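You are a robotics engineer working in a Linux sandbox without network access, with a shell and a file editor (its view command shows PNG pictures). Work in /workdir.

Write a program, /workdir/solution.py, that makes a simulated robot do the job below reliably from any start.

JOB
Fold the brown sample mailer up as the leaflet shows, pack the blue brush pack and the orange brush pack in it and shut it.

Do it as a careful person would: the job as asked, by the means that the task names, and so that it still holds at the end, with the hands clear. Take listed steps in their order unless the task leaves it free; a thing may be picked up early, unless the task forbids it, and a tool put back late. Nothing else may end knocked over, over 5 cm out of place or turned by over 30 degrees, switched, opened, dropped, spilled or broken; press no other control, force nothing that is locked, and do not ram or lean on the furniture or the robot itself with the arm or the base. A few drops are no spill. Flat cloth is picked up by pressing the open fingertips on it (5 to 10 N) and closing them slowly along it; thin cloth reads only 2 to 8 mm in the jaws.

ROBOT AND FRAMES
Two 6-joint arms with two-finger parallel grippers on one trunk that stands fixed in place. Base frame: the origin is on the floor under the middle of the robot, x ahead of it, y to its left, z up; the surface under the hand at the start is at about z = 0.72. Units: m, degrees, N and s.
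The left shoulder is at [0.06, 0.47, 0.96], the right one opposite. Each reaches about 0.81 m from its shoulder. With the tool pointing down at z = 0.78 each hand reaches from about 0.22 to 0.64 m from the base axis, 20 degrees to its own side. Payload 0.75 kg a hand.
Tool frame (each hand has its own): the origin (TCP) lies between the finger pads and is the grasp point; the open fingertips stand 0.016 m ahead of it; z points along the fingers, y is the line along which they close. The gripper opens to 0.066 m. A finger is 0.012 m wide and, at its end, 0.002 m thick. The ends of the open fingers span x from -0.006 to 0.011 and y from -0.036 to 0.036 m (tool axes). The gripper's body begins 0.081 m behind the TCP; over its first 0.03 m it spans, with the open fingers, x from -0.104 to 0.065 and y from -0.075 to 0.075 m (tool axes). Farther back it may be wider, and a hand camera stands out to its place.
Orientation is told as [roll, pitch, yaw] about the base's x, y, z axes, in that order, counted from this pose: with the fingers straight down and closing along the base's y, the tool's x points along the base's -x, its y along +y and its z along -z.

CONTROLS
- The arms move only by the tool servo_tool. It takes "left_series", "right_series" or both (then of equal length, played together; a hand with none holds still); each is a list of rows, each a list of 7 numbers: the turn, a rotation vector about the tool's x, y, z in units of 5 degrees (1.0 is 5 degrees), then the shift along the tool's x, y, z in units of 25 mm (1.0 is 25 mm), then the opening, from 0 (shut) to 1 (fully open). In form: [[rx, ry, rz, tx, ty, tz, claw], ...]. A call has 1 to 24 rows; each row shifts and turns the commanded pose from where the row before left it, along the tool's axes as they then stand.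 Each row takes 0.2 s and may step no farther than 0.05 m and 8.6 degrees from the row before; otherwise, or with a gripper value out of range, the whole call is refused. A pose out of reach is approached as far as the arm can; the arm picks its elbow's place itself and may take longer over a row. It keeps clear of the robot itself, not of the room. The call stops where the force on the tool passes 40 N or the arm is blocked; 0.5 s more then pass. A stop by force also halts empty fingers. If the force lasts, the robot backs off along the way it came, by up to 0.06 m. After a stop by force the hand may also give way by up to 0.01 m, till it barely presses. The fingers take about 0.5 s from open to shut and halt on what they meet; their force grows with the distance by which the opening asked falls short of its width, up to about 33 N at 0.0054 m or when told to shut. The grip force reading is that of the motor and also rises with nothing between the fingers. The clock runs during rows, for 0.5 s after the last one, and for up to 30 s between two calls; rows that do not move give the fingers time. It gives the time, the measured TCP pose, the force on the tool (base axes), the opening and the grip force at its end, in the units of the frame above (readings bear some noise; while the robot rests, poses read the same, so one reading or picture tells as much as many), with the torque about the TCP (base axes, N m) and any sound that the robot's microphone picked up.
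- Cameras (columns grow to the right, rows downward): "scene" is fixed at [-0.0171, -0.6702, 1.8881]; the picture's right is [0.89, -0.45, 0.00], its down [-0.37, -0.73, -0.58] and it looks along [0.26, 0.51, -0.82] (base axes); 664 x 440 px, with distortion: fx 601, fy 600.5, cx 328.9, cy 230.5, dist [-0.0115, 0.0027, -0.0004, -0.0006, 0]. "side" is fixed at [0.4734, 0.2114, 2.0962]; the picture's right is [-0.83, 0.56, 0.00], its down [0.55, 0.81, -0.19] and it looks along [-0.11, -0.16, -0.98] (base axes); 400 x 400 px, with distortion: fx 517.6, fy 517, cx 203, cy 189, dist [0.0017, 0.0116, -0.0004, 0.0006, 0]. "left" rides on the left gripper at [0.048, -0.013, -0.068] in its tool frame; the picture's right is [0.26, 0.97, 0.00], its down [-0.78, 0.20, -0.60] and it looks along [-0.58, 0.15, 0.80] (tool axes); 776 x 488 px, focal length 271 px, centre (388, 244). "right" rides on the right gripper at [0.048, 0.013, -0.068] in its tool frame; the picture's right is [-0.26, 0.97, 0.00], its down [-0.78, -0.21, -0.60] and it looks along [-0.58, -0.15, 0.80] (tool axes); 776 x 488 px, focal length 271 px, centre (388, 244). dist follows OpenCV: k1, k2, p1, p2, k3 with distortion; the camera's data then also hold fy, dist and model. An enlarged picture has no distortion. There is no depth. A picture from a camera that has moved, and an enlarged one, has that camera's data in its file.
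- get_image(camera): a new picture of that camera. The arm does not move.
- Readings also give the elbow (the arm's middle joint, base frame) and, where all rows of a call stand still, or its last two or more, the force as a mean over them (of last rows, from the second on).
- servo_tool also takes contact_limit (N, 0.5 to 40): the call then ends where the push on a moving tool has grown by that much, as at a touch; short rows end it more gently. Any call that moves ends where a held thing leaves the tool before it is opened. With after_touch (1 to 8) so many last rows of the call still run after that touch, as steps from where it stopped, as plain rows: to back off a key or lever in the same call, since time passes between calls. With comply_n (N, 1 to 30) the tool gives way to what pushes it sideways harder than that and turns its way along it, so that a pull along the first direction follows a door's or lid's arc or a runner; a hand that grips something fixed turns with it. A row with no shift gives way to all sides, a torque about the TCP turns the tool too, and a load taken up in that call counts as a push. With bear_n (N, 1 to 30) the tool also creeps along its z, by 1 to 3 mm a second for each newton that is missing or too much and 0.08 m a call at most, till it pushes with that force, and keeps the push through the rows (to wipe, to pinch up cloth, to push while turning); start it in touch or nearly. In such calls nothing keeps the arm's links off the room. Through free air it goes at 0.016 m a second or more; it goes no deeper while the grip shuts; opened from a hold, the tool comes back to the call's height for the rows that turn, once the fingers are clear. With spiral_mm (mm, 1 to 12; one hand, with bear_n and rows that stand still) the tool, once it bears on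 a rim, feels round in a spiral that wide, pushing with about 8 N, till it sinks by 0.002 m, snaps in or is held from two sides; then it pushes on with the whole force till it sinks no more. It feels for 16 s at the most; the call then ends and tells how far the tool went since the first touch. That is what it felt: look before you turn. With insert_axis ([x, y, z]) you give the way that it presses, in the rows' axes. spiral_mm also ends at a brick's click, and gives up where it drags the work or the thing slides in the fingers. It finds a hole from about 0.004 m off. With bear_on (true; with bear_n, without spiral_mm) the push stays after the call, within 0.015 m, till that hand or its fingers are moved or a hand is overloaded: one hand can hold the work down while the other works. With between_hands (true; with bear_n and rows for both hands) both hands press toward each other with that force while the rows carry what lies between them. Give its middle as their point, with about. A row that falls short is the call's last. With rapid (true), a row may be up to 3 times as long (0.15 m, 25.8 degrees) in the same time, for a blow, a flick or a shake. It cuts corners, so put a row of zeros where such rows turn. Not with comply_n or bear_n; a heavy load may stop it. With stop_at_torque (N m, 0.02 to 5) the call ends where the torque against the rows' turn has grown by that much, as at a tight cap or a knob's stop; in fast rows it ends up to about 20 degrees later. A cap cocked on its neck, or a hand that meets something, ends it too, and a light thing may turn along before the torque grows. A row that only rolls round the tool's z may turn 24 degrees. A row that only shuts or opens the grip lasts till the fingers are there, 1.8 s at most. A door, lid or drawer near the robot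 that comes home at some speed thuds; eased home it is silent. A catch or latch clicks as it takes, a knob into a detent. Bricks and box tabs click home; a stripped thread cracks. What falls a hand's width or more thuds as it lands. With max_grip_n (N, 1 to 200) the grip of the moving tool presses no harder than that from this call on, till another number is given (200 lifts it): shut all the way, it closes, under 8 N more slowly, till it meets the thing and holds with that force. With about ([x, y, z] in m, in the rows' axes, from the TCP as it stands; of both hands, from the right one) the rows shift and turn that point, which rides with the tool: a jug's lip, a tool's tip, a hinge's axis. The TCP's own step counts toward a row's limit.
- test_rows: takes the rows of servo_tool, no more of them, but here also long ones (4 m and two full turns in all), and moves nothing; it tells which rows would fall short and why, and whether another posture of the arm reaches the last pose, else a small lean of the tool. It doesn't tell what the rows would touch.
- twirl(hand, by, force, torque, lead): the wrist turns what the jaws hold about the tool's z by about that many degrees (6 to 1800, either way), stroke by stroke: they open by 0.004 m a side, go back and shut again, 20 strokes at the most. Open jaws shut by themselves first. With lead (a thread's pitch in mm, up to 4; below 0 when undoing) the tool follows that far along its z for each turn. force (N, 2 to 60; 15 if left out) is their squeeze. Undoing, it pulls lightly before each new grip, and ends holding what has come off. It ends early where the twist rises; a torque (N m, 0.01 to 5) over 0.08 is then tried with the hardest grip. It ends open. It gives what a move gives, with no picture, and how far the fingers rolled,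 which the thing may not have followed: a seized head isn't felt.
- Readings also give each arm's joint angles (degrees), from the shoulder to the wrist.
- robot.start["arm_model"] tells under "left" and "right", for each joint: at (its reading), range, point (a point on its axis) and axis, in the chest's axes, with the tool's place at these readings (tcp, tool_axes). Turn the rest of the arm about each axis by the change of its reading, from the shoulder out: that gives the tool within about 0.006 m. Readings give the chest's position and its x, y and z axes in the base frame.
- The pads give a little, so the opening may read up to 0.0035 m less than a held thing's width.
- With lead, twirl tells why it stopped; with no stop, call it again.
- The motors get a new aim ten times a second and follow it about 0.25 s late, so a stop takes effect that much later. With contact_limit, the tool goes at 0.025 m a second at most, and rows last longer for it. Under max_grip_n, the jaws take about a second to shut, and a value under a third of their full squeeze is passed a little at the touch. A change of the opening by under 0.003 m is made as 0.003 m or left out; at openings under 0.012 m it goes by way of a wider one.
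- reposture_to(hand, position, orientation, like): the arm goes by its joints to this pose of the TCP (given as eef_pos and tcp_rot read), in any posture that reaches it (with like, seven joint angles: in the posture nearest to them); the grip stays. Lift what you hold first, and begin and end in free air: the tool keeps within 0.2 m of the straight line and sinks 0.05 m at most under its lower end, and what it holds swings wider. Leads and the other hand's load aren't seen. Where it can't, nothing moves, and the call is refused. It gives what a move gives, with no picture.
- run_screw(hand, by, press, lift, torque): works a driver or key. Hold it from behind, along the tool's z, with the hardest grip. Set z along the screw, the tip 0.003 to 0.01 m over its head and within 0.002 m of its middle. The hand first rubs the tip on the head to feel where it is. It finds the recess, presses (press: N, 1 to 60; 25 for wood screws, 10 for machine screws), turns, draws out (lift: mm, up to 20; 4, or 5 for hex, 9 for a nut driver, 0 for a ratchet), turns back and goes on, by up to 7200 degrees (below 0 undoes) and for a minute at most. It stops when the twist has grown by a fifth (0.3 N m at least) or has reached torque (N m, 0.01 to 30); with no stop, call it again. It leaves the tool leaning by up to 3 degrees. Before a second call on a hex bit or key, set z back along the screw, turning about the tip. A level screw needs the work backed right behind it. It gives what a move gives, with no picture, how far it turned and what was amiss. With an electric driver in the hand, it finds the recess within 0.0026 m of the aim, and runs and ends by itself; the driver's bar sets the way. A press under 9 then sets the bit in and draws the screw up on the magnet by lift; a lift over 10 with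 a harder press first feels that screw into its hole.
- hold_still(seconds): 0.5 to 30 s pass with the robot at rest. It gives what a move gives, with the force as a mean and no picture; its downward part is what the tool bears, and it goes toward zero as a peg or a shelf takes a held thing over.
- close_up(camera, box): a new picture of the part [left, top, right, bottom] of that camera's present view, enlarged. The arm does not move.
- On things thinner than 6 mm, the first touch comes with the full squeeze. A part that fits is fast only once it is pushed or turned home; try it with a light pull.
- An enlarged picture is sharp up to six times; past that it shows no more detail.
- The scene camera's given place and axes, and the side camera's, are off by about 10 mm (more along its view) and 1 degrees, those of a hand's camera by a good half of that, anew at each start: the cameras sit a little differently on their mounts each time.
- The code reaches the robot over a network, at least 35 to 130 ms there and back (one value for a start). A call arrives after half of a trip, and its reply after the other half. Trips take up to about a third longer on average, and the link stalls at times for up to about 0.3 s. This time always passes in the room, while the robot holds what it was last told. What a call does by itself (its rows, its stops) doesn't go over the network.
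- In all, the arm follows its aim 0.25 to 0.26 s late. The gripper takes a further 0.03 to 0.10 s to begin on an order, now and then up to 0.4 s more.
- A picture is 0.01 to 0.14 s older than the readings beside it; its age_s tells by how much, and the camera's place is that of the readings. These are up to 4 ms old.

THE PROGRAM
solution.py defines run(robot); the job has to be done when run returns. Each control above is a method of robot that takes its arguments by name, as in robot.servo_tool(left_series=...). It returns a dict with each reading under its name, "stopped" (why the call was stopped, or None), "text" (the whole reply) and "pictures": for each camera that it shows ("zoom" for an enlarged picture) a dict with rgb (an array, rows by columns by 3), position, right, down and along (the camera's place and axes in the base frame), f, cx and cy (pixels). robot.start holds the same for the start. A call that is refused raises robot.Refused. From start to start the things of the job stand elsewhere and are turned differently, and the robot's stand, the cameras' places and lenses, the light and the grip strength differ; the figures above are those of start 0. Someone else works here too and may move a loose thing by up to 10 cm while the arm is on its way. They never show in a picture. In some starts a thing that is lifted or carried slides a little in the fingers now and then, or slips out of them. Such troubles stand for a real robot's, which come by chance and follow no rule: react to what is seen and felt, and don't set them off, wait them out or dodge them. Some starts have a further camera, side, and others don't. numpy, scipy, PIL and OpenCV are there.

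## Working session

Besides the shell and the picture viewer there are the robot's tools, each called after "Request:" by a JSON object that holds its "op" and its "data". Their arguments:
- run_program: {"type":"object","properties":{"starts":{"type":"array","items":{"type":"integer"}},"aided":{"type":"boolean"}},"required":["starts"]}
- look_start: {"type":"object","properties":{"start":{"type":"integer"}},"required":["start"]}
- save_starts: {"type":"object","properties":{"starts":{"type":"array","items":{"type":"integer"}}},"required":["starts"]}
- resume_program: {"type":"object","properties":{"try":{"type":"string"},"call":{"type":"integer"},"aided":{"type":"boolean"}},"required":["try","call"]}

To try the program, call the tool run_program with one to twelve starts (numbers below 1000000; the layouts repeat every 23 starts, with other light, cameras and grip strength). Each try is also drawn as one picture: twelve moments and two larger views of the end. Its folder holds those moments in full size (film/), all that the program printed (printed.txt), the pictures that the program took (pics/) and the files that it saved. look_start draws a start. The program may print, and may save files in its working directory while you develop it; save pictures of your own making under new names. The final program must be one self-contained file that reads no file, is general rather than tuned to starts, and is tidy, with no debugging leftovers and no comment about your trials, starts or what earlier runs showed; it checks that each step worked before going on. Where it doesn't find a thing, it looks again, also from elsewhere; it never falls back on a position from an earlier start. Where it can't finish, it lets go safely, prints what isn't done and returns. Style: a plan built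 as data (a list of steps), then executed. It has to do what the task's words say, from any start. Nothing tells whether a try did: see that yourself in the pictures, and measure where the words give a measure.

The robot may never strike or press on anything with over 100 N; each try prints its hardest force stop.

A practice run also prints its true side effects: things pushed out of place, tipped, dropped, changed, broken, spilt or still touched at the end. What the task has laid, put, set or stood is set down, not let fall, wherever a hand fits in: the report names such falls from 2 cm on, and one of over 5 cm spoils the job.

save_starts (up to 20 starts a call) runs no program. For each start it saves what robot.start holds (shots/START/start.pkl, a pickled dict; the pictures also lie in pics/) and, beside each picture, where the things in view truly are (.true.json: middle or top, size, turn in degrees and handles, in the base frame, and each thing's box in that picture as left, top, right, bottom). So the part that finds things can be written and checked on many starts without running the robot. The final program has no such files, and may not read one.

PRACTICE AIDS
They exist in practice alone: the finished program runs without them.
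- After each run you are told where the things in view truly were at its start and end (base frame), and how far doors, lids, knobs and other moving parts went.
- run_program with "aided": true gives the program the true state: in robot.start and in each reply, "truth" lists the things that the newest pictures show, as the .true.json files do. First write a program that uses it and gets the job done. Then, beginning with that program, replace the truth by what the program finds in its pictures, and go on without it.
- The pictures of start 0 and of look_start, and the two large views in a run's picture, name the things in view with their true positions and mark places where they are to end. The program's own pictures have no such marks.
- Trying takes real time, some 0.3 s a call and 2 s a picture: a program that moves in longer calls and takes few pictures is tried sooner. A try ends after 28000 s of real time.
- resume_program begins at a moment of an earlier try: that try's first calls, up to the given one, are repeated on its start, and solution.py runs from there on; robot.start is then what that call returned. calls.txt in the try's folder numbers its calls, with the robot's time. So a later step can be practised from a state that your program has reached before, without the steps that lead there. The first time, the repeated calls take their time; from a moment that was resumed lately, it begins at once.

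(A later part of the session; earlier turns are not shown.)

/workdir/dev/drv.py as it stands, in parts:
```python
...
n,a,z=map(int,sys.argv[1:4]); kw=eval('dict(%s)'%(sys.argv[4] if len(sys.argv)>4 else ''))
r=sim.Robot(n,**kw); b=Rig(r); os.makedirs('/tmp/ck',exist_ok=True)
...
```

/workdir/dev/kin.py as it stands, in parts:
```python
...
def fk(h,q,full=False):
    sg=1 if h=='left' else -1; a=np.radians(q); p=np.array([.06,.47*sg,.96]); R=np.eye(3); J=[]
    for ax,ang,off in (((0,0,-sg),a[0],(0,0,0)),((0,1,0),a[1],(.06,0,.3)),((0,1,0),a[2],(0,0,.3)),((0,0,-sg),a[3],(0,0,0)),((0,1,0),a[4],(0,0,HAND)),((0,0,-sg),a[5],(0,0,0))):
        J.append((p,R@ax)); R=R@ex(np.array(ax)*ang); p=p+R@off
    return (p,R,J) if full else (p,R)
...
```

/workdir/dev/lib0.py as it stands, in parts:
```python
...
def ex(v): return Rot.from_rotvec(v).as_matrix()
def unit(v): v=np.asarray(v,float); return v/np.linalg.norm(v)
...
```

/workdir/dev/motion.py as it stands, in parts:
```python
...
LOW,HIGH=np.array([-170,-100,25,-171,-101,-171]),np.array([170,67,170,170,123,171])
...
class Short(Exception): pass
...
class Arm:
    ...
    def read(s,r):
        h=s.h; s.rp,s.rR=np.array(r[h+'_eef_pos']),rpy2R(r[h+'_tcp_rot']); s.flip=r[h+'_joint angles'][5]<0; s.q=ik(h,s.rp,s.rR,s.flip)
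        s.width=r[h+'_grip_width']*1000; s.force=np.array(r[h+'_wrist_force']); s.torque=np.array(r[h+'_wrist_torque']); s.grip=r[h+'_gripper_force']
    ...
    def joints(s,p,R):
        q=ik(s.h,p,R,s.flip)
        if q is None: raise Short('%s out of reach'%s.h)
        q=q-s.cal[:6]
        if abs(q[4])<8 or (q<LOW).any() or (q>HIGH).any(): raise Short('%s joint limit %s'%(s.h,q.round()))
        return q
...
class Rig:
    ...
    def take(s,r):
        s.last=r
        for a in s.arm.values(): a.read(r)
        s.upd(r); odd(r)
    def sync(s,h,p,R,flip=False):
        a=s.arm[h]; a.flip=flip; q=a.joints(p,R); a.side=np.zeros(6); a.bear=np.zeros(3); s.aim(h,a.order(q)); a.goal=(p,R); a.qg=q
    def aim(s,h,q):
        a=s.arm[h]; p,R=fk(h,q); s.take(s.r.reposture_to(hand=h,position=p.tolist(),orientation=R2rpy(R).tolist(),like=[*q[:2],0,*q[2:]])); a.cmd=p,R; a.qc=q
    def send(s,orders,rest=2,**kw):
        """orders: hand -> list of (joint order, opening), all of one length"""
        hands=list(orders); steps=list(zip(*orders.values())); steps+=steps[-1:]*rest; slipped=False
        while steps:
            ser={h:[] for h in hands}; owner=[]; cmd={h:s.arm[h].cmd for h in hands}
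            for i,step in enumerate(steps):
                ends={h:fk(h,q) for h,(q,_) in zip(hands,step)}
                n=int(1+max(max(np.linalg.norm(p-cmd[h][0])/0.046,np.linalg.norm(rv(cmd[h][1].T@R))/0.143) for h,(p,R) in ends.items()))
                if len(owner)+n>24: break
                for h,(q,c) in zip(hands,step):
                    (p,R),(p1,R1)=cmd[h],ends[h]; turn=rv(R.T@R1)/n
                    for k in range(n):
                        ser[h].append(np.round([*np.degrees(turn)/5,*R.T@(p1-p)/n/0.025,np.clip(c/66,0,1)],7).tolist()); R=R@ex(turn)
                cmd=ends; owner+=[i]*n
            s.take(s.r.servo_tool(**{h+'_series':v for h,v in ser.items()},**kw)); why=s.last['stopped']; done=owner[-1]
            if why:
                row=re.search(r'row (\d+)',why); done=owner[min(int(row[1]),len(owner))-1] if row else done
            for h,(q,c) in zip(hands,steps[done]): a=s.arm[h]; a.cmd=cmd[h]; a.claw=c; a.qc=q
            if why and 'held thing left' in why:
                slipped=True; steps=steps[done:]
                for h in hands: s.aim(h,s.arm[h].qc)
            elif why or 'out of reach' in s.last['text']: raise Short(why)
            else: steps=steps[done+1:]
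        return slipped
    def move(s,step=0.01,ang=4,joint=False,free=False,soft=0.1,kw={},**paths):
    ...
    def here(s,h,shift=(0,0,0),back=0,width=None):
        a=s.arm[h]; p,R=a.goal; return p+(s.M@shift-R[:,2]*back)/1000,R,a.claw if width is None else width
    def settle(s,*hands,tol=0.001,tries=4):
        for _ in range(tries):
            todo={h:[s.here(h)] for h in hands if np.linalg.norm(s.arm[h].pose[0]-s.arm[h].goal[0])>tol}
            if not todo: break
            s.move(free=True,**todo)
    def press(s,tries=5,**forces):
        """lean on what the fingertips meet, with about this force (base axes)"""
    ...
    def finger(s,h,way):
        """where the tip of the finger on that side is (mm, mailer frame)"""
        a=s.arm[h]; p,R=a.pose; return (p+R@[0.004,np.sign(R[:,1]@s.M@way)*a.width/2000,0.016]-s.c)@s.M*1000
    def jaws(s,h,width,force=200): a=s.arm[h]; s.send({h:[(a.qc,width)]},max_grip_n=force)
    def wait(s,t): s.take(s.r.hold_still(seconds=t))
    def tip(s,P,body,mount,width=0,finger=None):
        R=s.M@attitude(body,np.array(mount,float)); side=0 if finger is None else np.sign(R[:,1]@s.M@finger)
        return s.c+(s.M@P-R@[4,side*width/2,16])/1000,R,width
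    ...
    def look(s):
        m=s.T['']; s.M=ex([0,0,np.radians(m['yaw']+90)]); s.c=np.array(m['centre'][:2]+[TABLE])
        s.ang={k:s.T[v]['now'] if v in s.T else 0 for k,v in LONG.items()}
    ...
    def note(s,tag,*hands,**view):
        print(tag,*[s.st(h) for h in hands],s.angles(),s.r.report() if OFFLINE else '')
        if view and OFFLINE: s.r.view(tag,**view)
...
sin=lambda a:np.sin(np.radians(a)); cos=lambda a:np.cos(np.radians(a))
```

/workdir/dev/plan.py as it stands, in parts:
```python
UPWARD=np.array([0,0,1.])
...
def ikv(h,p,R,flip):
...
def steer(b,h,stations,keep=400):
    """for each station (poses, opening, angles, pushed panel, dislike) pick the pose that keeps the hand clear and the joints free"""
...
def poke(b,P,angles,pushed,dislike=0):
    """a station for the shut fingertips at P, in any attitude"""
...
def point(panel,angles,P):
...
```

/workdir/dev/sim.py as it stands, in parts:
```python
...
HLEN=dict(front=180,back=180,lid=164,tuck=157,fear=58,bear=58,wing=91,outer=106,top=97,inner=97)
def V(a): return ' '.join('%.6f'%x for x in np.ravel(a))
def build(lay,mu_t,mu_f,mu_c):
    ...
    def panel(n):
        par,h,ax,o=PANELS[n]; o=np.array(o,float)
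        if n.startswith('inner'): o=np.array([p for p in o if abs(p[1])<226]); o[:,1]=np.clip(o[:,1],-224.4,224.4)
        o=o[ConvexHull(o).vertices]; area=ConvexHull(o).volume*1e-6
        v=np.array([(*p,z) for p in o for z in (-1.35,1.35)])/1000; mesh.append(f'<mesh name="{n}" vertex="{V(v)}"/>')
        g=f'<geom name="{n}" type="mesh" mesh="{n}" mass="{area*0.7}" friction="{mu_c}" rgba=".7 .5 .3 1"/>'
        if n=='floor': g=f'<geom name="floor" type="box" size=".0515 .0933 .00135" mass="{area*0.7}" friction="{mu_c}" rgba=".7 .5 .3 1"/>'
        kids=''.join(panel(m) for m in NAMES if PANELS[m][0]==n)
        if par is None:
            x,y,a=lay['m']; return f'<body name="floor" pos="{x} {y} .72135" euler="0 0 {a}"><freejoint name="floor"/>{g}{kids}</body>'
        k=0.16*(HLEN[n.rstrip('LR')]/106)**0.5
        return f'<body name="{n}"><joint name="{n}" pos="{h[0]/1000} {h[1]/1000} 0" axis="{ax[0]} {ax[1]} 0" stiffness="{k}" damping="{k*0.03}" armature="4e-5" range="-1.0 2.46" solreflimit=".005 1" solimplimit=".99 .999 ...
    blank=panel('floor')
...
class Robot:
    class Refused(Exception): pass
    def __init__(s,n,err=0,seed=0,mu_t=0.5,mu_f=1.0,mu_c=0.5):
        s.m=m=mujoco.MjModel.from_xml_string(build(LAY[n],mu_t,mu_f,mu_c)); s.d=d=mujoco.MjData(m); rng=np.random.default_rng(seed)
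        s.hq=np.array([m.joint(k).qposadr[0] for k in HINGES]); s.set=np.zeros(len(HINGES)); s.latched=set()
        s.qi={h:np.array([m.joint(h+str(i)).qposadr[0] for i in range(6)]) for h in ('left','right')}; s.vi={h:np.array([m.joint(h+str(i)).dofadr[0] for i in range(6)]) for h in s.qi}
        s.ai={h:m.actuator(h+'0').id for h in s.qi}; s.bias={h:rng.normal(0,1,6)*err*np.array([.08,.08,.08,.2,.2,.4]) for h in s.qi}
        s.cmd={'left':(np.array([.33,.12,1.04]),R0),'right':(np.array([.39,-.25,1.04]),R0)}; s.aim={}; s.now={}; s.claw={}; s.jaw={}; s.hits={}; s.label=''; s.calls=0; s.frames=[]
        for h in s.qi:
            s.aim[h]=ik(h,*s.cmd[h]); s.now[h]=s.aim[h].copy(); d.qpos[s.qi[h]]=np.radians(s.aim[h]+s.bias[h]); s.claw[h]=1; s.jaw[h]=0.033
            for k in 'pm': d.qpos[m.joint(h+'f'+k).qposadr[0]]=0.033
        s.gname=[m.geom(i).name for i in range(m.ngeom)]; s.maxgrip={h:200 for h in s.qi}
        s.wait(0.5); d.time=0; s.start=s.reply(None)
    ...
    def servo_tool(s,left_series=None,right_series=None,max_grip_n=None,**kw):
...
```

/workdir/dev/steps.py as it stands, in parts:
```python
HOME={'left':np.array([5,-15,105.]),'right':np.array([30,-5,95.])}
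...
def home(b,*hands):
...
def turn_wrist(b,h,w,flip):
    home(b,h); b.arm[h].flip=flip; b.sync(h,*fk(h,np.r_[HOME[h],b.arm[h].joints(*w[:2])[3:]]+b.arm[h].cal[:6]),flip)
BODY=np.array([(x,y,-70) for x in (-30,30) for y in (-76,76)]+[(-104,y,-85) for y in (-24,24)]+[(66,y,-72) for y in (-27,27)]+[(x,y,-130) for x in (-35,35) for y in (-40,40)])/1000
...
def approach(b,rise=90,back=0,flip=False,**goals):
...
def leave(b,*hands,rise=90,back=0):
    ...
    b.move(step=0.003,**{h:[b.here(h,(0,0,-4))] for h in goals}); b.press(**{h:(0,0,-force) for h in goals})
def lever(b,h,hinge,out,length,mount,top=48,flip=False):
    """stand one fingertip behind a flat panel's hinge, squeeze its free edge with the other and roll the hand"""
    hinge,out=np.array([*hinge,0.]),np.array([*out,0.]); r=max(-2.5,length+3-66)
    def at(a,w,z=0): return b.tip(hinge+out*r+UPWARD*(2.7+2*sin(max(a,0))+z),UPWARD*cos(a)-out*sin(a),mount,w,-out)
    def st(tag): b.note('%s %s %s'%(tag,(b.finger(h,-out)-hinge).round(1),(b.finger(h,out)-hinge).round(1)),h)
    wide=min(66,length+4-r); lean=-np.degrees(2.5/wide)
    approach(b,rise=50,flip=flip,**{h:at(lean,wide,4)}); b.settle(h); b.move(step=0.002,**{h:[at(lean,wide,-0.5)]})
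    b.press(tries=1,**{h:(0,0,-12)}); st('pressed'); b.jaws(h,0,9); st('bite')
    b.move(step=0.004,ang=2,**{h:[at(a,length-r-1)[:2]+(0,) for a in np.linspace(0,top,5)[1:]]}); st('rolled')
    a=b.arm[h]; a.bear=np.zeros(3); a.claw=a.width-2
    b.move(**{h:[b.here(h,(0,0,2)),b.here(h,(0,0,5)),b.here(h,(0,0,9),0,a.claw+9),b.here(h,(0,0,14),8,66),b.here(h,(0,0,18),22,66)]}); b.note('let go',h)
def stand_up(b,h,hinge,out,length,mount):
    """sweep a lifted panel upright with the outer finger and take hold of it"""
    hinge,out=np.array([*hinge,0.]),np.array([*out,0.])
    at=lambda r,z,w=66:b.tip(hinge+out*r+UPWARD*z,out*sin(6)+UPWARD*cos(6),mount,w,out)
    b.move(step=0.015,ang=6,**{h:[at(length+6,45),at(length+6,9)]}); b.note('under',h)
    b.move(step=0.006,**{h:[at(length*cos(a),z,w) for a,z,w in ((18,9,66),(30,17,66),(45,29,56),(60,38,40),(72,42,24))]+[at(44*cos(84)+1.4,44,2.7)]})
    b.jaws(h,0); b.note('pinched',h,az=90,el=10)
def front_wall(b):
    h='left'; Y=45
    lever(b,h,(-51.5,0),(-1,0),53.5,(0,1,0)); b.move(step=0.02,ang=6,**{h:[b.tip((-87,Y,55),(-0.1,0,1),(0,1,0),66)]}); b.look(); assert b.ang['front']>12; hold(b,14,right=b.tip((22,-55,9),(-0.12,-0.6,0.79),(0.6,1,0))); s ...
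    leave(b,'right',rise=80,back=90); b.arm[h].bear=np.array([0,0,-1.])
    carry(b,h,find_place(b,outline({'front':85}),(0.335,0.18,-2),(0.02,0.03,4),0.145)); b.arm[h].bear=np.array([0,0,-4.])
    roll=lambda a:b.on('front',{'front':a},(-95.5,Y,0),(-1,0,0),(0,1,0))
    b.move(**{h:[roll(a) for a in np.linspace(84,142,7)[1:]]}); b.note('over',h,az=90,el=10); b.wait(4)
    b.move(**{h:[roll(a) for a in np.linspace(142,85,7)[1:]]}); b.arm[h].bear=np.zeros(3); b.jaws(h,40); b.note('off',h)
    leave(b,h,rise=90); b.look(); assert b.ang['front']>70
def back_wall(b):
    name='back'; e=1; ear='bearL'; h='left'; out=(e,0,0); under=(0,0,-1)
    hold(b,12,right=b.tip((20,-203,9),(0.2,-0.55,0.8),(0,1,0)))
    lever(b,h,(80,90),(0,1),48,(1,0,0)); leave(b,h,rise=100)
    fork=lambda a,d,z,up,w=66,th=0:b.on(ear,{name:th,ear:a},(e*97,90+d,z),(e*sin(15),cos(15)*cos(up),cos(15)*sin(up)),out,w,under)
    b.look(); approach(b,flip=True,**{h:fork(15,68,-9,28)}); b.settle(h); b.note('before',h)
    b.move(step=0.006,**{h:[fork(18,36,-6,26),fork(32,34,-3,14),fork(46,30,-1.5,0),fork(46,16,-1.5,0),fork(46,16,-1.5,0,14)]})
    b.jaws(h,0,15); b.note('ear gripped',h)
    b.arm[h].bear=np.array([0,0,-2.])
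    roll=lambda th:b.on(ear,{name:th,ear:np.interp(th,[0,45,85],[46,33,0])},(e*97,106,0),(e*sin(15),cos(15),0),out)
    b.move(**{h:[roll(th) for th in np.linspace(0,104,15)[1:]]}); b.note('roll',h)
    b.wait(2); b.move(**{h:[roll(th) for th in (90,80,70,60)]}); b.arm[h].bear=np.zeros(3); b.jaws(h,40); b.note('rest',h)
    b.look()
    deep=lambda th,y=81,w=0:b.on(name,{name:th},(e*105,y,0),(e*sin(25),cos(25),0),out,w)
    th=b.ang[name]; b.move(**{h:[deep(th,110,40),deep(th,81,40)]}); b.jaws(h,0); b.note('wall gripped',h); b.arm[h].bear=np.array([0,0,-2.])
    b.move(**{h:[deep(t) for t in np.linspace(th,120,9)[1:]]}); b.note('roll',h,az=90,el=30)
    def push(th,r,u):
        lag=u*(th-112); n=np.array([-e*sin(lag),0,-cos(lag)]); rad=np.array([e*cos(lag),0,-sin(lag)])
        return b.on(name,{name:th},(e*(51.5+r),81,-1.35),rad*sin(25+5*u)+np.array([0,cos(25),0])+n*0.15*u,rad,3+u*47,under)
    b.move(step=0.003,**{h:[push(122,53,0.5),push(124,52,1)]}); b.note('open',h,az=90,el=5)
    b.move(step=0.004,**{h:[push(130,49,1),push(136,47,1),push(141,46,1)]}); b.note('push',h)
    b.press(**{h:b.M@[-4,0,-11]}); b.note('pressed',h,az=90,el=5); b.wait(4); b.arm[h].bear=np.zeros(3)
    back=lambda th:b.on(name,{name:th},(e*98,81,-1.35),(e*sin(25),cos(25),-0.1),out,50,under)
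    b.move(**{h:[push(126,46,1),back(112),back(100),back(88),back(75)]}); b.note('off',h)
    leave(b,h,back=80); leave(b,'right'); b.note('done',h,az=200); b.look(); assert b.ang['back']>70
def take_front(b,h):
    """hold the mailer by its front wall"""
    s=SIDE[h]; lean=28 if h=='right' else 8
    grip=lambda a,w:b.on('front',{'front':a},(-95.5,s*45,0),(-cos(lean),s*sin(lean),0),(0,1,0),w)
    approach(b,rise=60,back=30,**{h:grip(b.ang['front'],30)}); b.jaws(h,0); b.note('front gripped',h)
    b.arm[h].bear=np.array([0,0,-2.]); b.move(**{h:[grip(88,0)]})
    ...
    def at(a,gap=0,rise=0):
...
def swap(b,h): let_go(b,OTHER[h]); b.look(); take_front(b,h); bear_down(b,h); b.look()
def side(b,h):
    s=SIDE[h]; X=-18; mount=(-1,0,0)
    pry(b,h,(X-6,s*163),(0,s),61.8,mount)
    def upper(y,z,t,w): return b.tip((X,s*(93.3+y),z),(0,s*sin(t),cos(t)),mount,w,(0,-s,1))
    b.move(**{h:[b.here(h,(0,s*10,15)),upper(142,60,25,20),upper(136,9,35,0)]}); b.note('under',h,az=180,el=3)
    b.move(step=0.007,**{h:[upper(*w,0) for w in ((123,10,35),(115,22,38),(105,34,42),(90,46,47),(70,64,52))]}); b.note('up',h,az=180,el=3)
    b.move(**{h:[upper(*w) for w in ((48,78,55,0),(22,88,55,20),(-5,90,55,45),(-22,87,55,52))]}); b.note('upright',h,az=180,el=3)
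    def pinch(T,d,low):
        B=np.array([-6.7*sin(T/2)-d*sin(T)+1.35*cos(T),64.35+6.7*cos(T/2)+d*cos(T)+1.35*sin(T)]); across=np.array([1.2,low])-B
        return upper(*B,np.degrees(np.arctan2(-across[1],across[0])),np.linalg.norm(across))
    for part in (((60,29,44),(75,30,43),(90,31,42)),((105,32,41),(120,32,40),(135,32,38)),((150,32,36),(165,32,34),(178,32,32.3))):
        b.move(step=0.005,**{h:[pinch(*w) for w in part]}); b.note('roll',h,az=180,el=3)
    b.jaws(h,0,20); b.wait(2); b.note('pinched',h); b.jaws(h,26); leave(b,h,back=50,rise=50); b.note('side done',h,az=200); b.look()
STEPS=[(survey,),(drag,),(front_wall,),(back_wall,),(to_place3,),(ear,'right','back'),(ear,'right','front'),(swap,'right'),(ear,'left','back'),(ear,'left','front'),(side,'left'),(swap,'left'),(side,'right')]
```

View /workdir/pics/m.png

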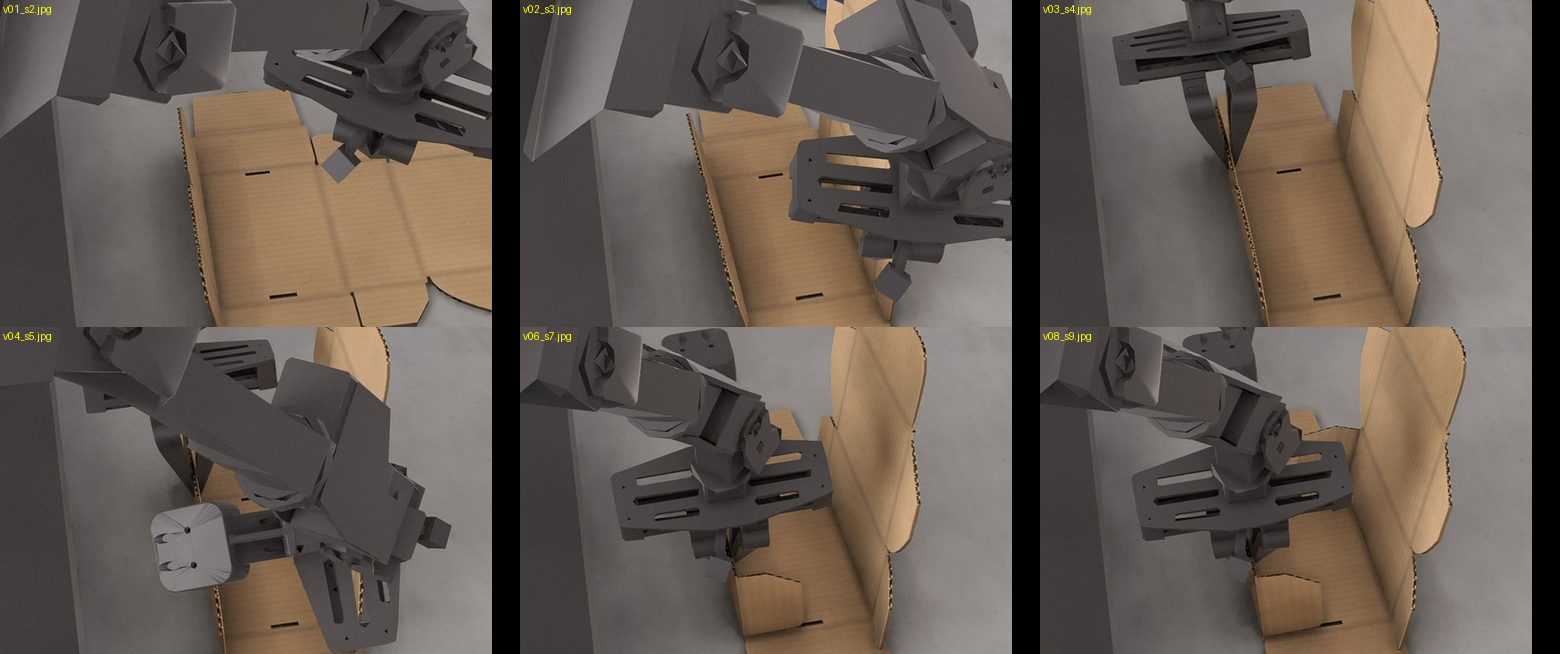

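```bash
cd /workdir/dev; python3 - <<'E'
s=open('motion.py').read()
s=s.replace("def send(s,orders,rest=2,**kw):","def send(s,orders,rest=2,resume=True,**kw):")
s=s.replace("            s.take(s.r.servo_tool(**{h+'_series':v for h,v in ser.items()},**kw)); why","            before={h:(a.rp,a.rR) for h,a in s.arm.items() if h not in hands}\n            s.take(s.r.servo_tool(**{h+'_series':v for h,v in ser.items()},**kw)); why")
s=s.replace("""            if why and 'held thing left' in why:
                slipped=True; steps=steps[done:]
                for h in hands: s.aim(h,s.arm[h].qc)
            elif why or 'out of reach' in s.last['text']: raise Short(why)
""","""            if why and 'held thing left' in why:
                slipped=True; steps=steps[done:]*resume
                for h,pose in before.items(): a=s.arm[h]; a.cmd=pose; s.send({h:[(a.qc,a.claw)]},rest=0)
                for h in hands: s.aim(h,s.arm[h].qc)
            elif why or 'out of reach' in s.last['text']: raise Short(why)
""")
open('motion.py','w').write(s)
s=open('steps.py').read()
s=s.replace("b.move(step=0.004,ang=2,**{h:[at(a,length-r-1)","b.move(step=0.004,ang=2,kw={'resume':False},**{h:[at(a,length-r-1)").replace("a=b.arm[h]; a.bear=np.zeros(3); a.claw=a.width-2","a=b.arm[h]; a.goal=a.pose; a.qg=a.q.copy(); a.bear=np.zeros(3); a.claw=max(0,a.width-2)").replace("top=48","top=44")
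s=s.replace("b.jaws(h,0,15); b.note('ear gripped',h)","b.jaws(h,0,28); b.note('ear gripped',h)")
s=s.replace("b.move(**{h:[push(126,46,1),back(112),back(100),back(88),back(75)]})","b.arm[h].claw=55; b.move(**{h:[w[:2]+(55,) for w in (push(126,46,1),back(112),back(100),back(88),back(75))]})")
a=s.index('def side(b'); z=s.index('STEPS=')
s=s[:a]+'''def side(b,h):
    s=SIDE[h]; X=-18; mount=(-1,0,0)
    lever(b,h,(X-6,s*163),(0,s),61.8,mount,top=34,flip=True); b.look()
    def upper(y,z,t,w): return b.tip((X,s*(93.3+y),z),(0,s*sin(t),cos(t)),mount,w,(0,-s,1))
    b.move(**{h:[upper(142,50,10,20),upper(138,7,35,0)]}); b.note('under',h,az=180,el=3)
    b.move(step=0.007,**{h:[upper(*w,0) for w in ((123,8,35),(115,22,38),(105,34,42),(90,46,47),(70,64,52))]}); b.note('up',h,az=180,el=3)
    b.move(**{h:[upper(*w) for w in ((48,78,55,0),(22,88,55,20),(-5,90,55,45),(-22,87,55,52))]}); b.note('upright',h,az=180,el=3)
    def pinch(T,d,low):
        B=np.array([-6.7*sin(T/2)-d*sin(T)+1.35*cos(T),64.35+6.7*cos(T/2)+d*cos(T)+1.35*sin(T)]); across=np.array([1.2,low])-B
        return upper(*B,np.degrees(np.arctan2(-across[1],across[0])),np.linalg.norm(across))
    for part in (((60,29,44),(75,30,43),(90,31,42)),((105,32,41),(120,32,40),(135,32,38)),((150,32,36),(165,32,34),(178,32,32.3))):
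        b.move(step=0.005,**{h:[pinch(*w) for w in part]}); b.note('roll',h,az=180,el=3)
    b.jaws(h,0,20); b.wait(2); b.note('pinched',h); b.jaws(h,26); leave(b,h,back=50,rise=50); b.note('side done',h,az=200); b.look()
'''+s[z:]
open('steps.py','w').write(s)
s=open('sim.py').read()
s=s.replace("        if n=='floor': g=","""        if n=='front':
            g=''
            for k,o in enumerate(([(-51.5,90),(-113.9,90),(-113.9,11.5),(-105,7),(-51.5,7)],[(-51.5,-90),(-113.9,-90),(-113.9,-11.5),(-105,-7),(-51.5,-7)],[(-51.5,7),(-104.5,7),(-104.5,-7),(-51.5,-7)])):
                v=np.array([(*p,z) for p in o for z in (-1.35,1.35)])/1000; mesh.append(f'<mesh name="front{k}" vertex="{V(v)}"/>'); g+=f'<geom name="front{k}" type="mesh" mesh="front{k}" mass="{ConvexHull(o).volume*0.7e-6}" friction="{mu_c}" rgba=".7 .5 .3 1"/>'
        if n=='floor': g=""")
s=s.replace("s.gname=[m.geom(i).name for","s.gname=[m.geom(i).name.replace('front0','front').replace('front1','front').replace('front2','front') for").replace('range="-1.0 2.46"','range="-1.0 {2.8 if "ear" in n else 2.46}"').replace('{2.8 if "ear" in n else 2.46}','{2.8 if n[1:4]==EAR else 2.46}').replace("def V(a)","EAR='ear'\ndef V(a)").replace("mu_f=1.0","mu_f=0.7")
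open('sim.py','w').write(s)
E
python3 drv.py 12 0 11 | cut -c1-190 | tail -n +4 | grep -vE "^(start|ear done|   steer)"
```

```text
== 2 front_wall t=20 calls=12
pressed [2.4 0.1 2.6] [-57.5   0.1   0.1] l[-79   0   1] F[ 0  0 11] w60  |m [0 0] 0 t0 L.tipm>floor:11
bite [1.2 0.3 2.6] [-53.6   0.2   0.2] l[-78   0   1] F[-2  2 20] w55  |m [-1  0] 0 t0 L.tipm>floor:24 L.tipp>front:9
rolled [-0.8  0.2  4. ] [-37.    0.3  39.2] l[-70   0  22] F[-2  0 10] w50 front=47 |m [0 0] -0 t0 L.tipm>floor:14 L.tipp>front:13 L.tipm>front:12
let go l[-55   0  55] F[0 0 0] w66 front=24 |m [3 0] -0 t0 L.tipp>front:12 L.tipm>front:8
under l[-87  45  12] F[0 0 0] w66  |m [0 0] -0 t0 R.tipm>floor:10 R.tipp>floor:4
pinched l[-56  45  45] F[-2  0 -5] w3 front=84 |m [0 0] -0 t0 R.tipp>floor:9 R.tipm>floor:15 L.tipp>front:34 L.tipm>front:32
carried to [ 0.335  0.18  -2.   ] l[-56  45  44] F[-1  0  1] w3 front=82 back=2 topL=0 |m [0 0] -0 t1 R.tipp>floor:15 R.tipm>floor:18 L.tipp>front:51 L.tipm>front:46
over l[-17  45  27] F[-1 -1  2] w3 front=139 fearL=-1 fearR=-1 |m [8 1] 0 t2 L.tipp>front:50 L.tipm>front:47
off l[-57  47  43] F[0 0 0] w40 front=82 back=0 fearL=0 fearR=0 |m [-3  2] 0 t0 L.tipp>front:44 L.tipm>front:50
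== 3 back_wall t=78 calls=36
pressed [-0.4 -2.4  2.6] [-0.3 52.1  0.1] l[ 80 115   1] F[ 1  0 11] w55 topR=-1 innerR=1 |m [0 0] 0 t0 R.tipm>innerR:7 R.tipp>innerR:5 L.tipm>back:13
bite [-0.5 -1.8  2.6] [-0.4 47.9  0.2] l[ 80 113   1] F[-1  0 13] w50  |m [0 0] 0 t0 L.tipm>back:13 L.tipp>bearL:9 R.tipp>innerR:5 R.tipm>innerR:7
rolled [-0.4  0.7  4.1] [-0.4 33.4 35.7] l[ 80 107  20] F[ 0  2 10] w45 bearL=47 |m [0 0] 0 t0 L.tipm>back:15 L.tipp>bearL:14 R.tipp>innerR:6 R.tipm>innerR:8 L.tipm>bearL:9
let go l[80 92 54] F[0 0 0] w66 bearL=25 |m [0 0] -0 t0 L.tipp>bearL:15 L.tipm>bearL:12 R.tipp>innerR:7 R.tipm>innerR:10
before l[ 97 136  34] F[0 0 0] w66  |m [0 0] 0 t0 R.tipp>innerR:7 R.tipm>innerR:10
ear gripped l[ 99 100  15] F[0 2 0] w3 bearL=44 outerL=-2 bearR=2 wingR=2 outerR=2 |m [1 2] -0 t1 R.tipp>innerR:10 R.tipm>innerR:12 L.tipp>bearL:40 L.finp>bearL:0 L.tipm>bearL:33
roll l[ 42 107  47] F[ 9 -3  9] w1 back=104 lid=1 bearL=0 outerL=0 outerR=-0 |m [2 5] -0 t0 L.tipp>bearL:48 L.tipm>bearL:61 R.tipp>innerR:11 R.tipm>innerR:13
rest l[ 72 105  46] F[0 0 0] w40 back=54 lid=-2 bearL=10 |m [3 6] -0 t0 L.tipp>bearL:56 L.tipm>bearL:54 R.tipp>innerR:14 R.tipm>innerR:16 L.finp>bearL:38
wall gripped l[82 81 47] F[ 0  0 -1] w3 lid=-0 bearL=-0 outerL=-1 |m [-1  0] 0 t0 R.tipp>innerR:9 R.tipm>innerR:11 L.tipp>back:16 L.tipm>back:12 L.tipp>bearL:10 L.tipp>wingL:11 L.tipm>wingL:
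roll l[24 81 49] F[-2  0  5] w3 back=120 |m [0 0] 0 t0 L.tipp>back:23 L.tipm>back:21 L.tipp>wingL:16 L.tipm>wingL:17 L.tipp>bearL:11 L.tipm>bearL:15 R.tipp>innerR:9 R.tipm>innerR:11
open l[ 4 86 38] F[2 0 4] w50 back=119 lid=5 bearL=3 |m [-1  0] 0 t0 R.tipp>innerR:9 R.tipm>innerR:11 L.tipp>back:4
push l[-3 86 24] F[1 0 7] w50 front=80 back=137 lid=7 fearL=-3 bearL=0 bearR=-0 |m [-1  0] 0 t0 L.tipp>back:8 R.tipp>innerR:9 R.tipm>innerR:11 L.finm>fearL:0
pressed l[-5 86 22] F[ 4  0 11] w51 front=78 back=141 tuck=1 fearL=-5 bearR=-2 |m [-1  0] 0 t0 L.finm>fearL:1 L.tipp>back:11 R.tipp>innerR:9 R.tipm>innerR:11
off l[41 84 52] F[0 0 0] w55 front=82 back=84 lid=5 fearL=0 bearL=11 bearR=1 |m [-6 -1] 2 t0 L.finm>fearL:0 L.tipp>back:11 R.tipp>innerR:9 R.tipm>innerR:11
done l[ 57 156 173] F[0 0 0] w55 topR=-0 |m [-7 -2] 1 t0 R.tipp>innerR:9 R.tipm>innerR:11
== 4 to_place3 t=170 calls=72
front gripped l[-57  43  45] F[0 0 0] w3 front=81 outerL=1 |m [ 0 -4] -0 t0 L.tipp>front:40 L.tipm>front:37
carried to [0.34 0.12 0.  ] l[-54  46  44] F[0 0 0] w3 front=87 outerL=-1 |m [-1  0] 0 t0 L.tipp>front:43 L.tipm>front:39
== 5 ear right back t=190 calls=82
ear in r[ 27 -63  19] F[-3 -4  1] w0 front=89 back=88 bearR=137 wingR=0 |m [3 3] 1 t0 L.tipp>front:35 L.tipm>front:36 R.tipm>bearR:6 R.tipp>bearR:1 R.cam>wingR:3
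== 6 ear right front t=219 calls=91
ear in r[-22 -64  19] F[ 1 -3  0] w0 fearR=136 |m [0 0] 0 t0 L.tipp>front:35 L.tipm>front:36 R.tipm>fearR:3 R.tipp>fearR:3
== 7 swap right t=242 calls=98
front gripped r[-58 -43  45] F[2 1 0] w2 front=82 |m [-1  2] -0 t0 L.tipp>front:0 R.tipp>front:40 R.tipm>front:39
== 8 ear left back t=259 calls=106
ear in l[27 63 20] F[-1  3  0] w0 bearL=132 |m [ 5 -2] -1 t0 R.tipp>front:38 R.tipm>front:38 L.tipp>bearL:5 L.tipm>bearL:0
== 9 ear left front t=277 calls=112
ear in l[-23  63  22] F[1 4 1] w0 fearL=142 |m [ 2 -1] -0 t0 R.tipp>front:39 R.tipm>front:35 L.tipm>fearL:2 L.tipp>fearL:4
== 10 side left t=297 calls=119
Traceback (most recent call last):
  File "steps", line 26, in approach
  File "steps", line 6, in turn_wrist
    n,a,z=map(int,sys.argv[1:4]); kw=eval('dict(%s)'%(sys.argv[4] if len(sys.argv)>4 else ''))
                                                                    ^^^^^^^^^^^^^^^^^^^^^^^
  File "/workdir/dev/drv.py", line 13, in _rec
    return _j(a,p,R)
  File "motion", line 27, in joints
Short: left joint limit [  31.   12.  135. -177.  -32.   29.]

fail l[165 182 581] F[0 0 0] w0 r[-53 -44  42] F[-4 -1  7] w3  |m [-1  0] 0 t0 R.tipp>front:39 R.tipm>front:34
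```

```bash
cd /workdir/dev; cat >> plan.py <<'E'
def leaned(b,P,body,across,width,angles,pushed=None,most=40,dislike=0):
    """a station for the finger on the side 'across' at P; the hand may lean about the line along which it closes"""
    across=unit(across); leans=np.arange(-most,most+1,8); side=np.cross(body,across)
    ws=[b.tip(P,ex(across*np.radians(t))@body,ex(across*np.radians(t))@side*m,width,across) for t in leans for m in (1,-1)]
    return np.array([w[0] for w in ws]),np.array([w[1] for w in ws]),width,angles,pushed,np.repeat((leans/25)**2,2)+dislike
E
python3 - <<'E'
s=open('steps.py').read()
a=s.index('def lever(b'); z=s.index('def stand_up(')
s=s[:a]+'''def lever(b,h,panel,hinge,out,length,top=44):
    """stand one fingertip behind a flat panel's hinge, squeeze its free edge with the other and roll the hand"""
    hinge,out=np.array([*hinge,0.]),np.array([*out,0.]); r=max(-2.5,length+3-66); wide=min(66,length+4-r); lean=-np.degrees(2.5/wide)
    def at(a,w,z=0): return leaned(b,hinge+out*r+UPWARD*(2.7+2*sin(max(a,0))+z),UPWARD*cos(a)-out*sin(a),-out*cos(a)-UPWARD*sin(a),w,{},most=0 if a<1 else 8)
    def st(tag): b.note('%s %s %s'%(tag,(b.finger(h,-out)-hinge).round(1),(b.finger(h,out)-hinge).round(1)),h)
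    way,flip=steer(b,h,[at(lean,wide,4),at(lean,wide,-0.5)]+[at(a,length-r-1) for a in np.linspace(0,top,5)[1:]])
    approach(b,rise=60,flip=flip,**{h:way[0]}); b.settle(h); b.move(step=0.002,**{h:way[1:2]})
    b.press(tries=1,**{h:(0,0,-12)}); st('pressed'); b.jaws(h,0,9); st('bite')
    b.move(step=0.004,ang=2,kw={'resume':False},**{h:[(p,R,0) for p,R,_ in way[2:]]}); st('rolled')
    a=b.arm[h]; a.goal=a.pose; a.qg=a.q.copy(); a.bear=np.zeros(3); a.claw=max(0,a.width-2)
    b.move(**{h:[b.here(h,(0,0,2)),b.here(h,(0,0,5)),b.here(h,(0,0,9),0,a.claw+9),b.here(h,(0,0,14),8,66),b.here(h,(0,0,18),22,66)]}); b.note('let go',h)
'''+s[z:]
s=s.replace("lever(b,h,(-51.5,0),(-1,0),53.5,(0,1,0));","lever(b,h,'front',(-51.5,0),(-1,0),53.5);").replace("lever(b,h,(80,90),(0,1),48,(1,0,0));","lever(b,h,ear,(80,90),(0,1),48);")
s=s.replace("(-95.5,s*45,0)","(-95.5,s*58,0)")
a=s.index('def side(b'); z=s.index('STEPS=')
s=s[:a]+'''def lift_inner(b,h):
    s=SIDE[h]; lever(b,h,'inner'+h[0].upper(),(-24,s*163),(0,s),61.8,top=36); leave(b,h,rise=40); b.look()
def side(b,h):
    s=SIDE[h]; X=-12; n=h[0].upper(); inner='inner'+n
    def under(outer,top,fold,d,gap=1):
        A={'outer'+n:outer,'top'+n:top,inner:fold}; P=point(inner,A,(X,s*(163+d),-1.35-gap)); P[2]=max(P[2],6)
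        return poke(b,P,A,inner)
    def pinch(T,d,low):
        A={'outer'+n:90,'top'+n:T/2,inner:T/2}; P=point(inner,A,(X,s*(163+d),-1.35)); across=P-[X,s*94.5,low]
        return leaned(b,P,unit(np.cross([-s,0,0],across)),across,np.linalg.norm(across),A,inner)
    a=b.ang[inner]
    way,flip=steer(b,h,[under(0,0,a,72,12),under(0,0,a,54,8)]+[under(*w) for w in ((15,3,24,50),(30,8,26,42),(45,14,28,35),(60,19,29,30),(75,24,30,28),(90,28,32,29))]
        +[pinch(*w) for w in ((60,29,44),(75,30,43),(90,31,42),(105,32,41),(120,32,40),(135,32,38),(150,32,36),(165,32,34),(178,32,32.3))])
    approach(b,rise=55,back=10,flip=flip,**{h:way[0]}); b.move(**{h:way[1:2]}); b.note('under',h,az=180,el=3)
    for part in (way[2:4],way[4:6],way[6:8],way[8:9],way[9:11],way[11:14],way[14:]):
        b.move(step=0.007,**{h:part}); b.note('roll',h,az=180,el=3)
    b.jaws(h,0,20); b.wait(2); b.note('pinched',h); b.jaws(h,26); leave(b,h,back=50,rise=50); b.note('side done',h,az=200); b.look()
'''+s[z:]
s=s.replace("(side,'left'),(swap,'left'),(side,'right')","(lift_inner,'left'),(side,'left'),(swap,'left'),(lift_inner,'right'),(side,'right')")
s=s.replace("    home(b,h); b.arm[h].flip=flip; b.sync(h,*fk(h,np.r_[HOME[h],b.arm[h].joints(*w[:2])[3:]]+b.arm[h].cal[:6]),flip)","    home(b,h); q=ikv(h,w[0][None],w[1][None],flip)[0]; q=np.clip(np.r_[HOME[h],q[3:]],LOW+6,HIGH-6); q[4]=np.copysign(max(abs(q[4]),20),q[4]); b.sync(h,*fk(h,q+b.arm[h].cal[:6]),flip)")
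open('steps.py','w').write(s)
E
python3 drv.py 12 4 15 | cut -c1-190 | sed -n '/== 10/,$p'
```

```text
== 10 lift_inner left t=297 calls=120
   steer 63 False [25, 21, 20, 12, 5, 0] (2,90,180) (20,-66,-178)
pressed [-0.2 -1.2  2.6] [-0.1 64.7  0.1] l[-24 195   1] F[ 2  0 11] w66  |m [-1  1] -0 t0 R.tipp>front:39 R.tipm>front:34 L.tipp>topL:6 L.tipm>table:5
bite [0.  2.  2.4] [-0.1 64.6  0.1] l[-24 196   1] F[-2  6 31] w63 topL=-2 innerL=2 |m [-1  2] -0 t0 L.tipm>table:20 R.tipp>front:36 R.tipm>front:33 L.tipp>topL:15 L.tipp>innerL:3
rolled [0.6 6.7 7.3] [ 0.4 50.2 39.5] l[-24 191  23] F[-1  8 17] w54 fearL=81 topL=0 innerL=39 |m [-1  2] -0 t0 R.tipp>front:36 R.tipm>front:35 L.tipp>topL:14 L.tipp>innerL:7 L.tipm>innerL:1
let go l[-20 179  59] F[0 0 0] w66 fearL=83 innerL=20 |m [-1  2] -0 t0 R.tipp>front:35 R.tipm>front:32 L.rail>fearL:3 L.finp>fearL:0 L.tipp>innerL:8 L.tipm>innerL:14
== 11 side left t=333 calls=131
   steer 402 False [20, 18, 49, 55, 44, 33, 24, 16, 19, 14, 12, 9, 5, 5, 4, 4, 4] (40,108,4) (56,101,5) (56,101,5) (47,101,6) (20,90,0) (2,90,0)
under l[-10 220  11] F[0 5 2] w0  |m [0 0] -0 t0 R.tipp>front:36 R.tipm>front:33 L.tipm>innerL:5
roll l[-11 174  74] F[0 1 0] w0 outerL=21 topL=20 innerL=32 |m [0 0] -0 t0 R.tipp>front:35 R.tipm>front:31 L.tipm>innerL:8
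roll l[-12 119  92] F[0 1 1] w0 outerL=41 topL=38 innerL=41 |m [0 0] -0 t0 R.tipp>front:35 R.tipm>front:33 L.tipm>innerL:1
roll l[-11  67  87] F[0 1 1] w0 back=80 fearL=87 bearL=83 outerL=66 topL=47 innerL=46 |m [0 0] -0 t0 R.tipp>front:35 R.tipm>front:31 L.tipm>innerL:1 L.tipp>innerL:1
roll l[-11  63  89] F[-10  -5  36] w48 back=82 fearL=85 outerL=53 topL=41 innerL=79 |m [1 0] -0 t0 R.tipp>front:36 R.tipm>front:34 L.tipp>innerL:36
  ! stopped: force
Traceback (most recent call last):
  File "/workdir/dev/drv.py", line 17, in <module>
    print('==',i,STEPS[i][0].__name__,*STEPS[i][1:],'t=%.0f calls=%d'%(r.d.time,r.calls)); STEPS[i][0](b,*STEPS[i][1:])
                                                                                           ~~~~~~~~~~~^^^^^^^^^^^^^^^^^
  File "steps", line 165, in side
  File "motion", line 83, in move
  File "motion", line 66, in send
Short: force

fail l[-10  59  90] F[-1 -1 15] w49 r[-51 -59  42] F[-3  2  6] w3 bearL=94 outerL=56 topL=47 innerL=71 |m [2 0] -0 t0 R.tipp>front:36 R.tipm>front:34 L.tipp>innerL:50
```

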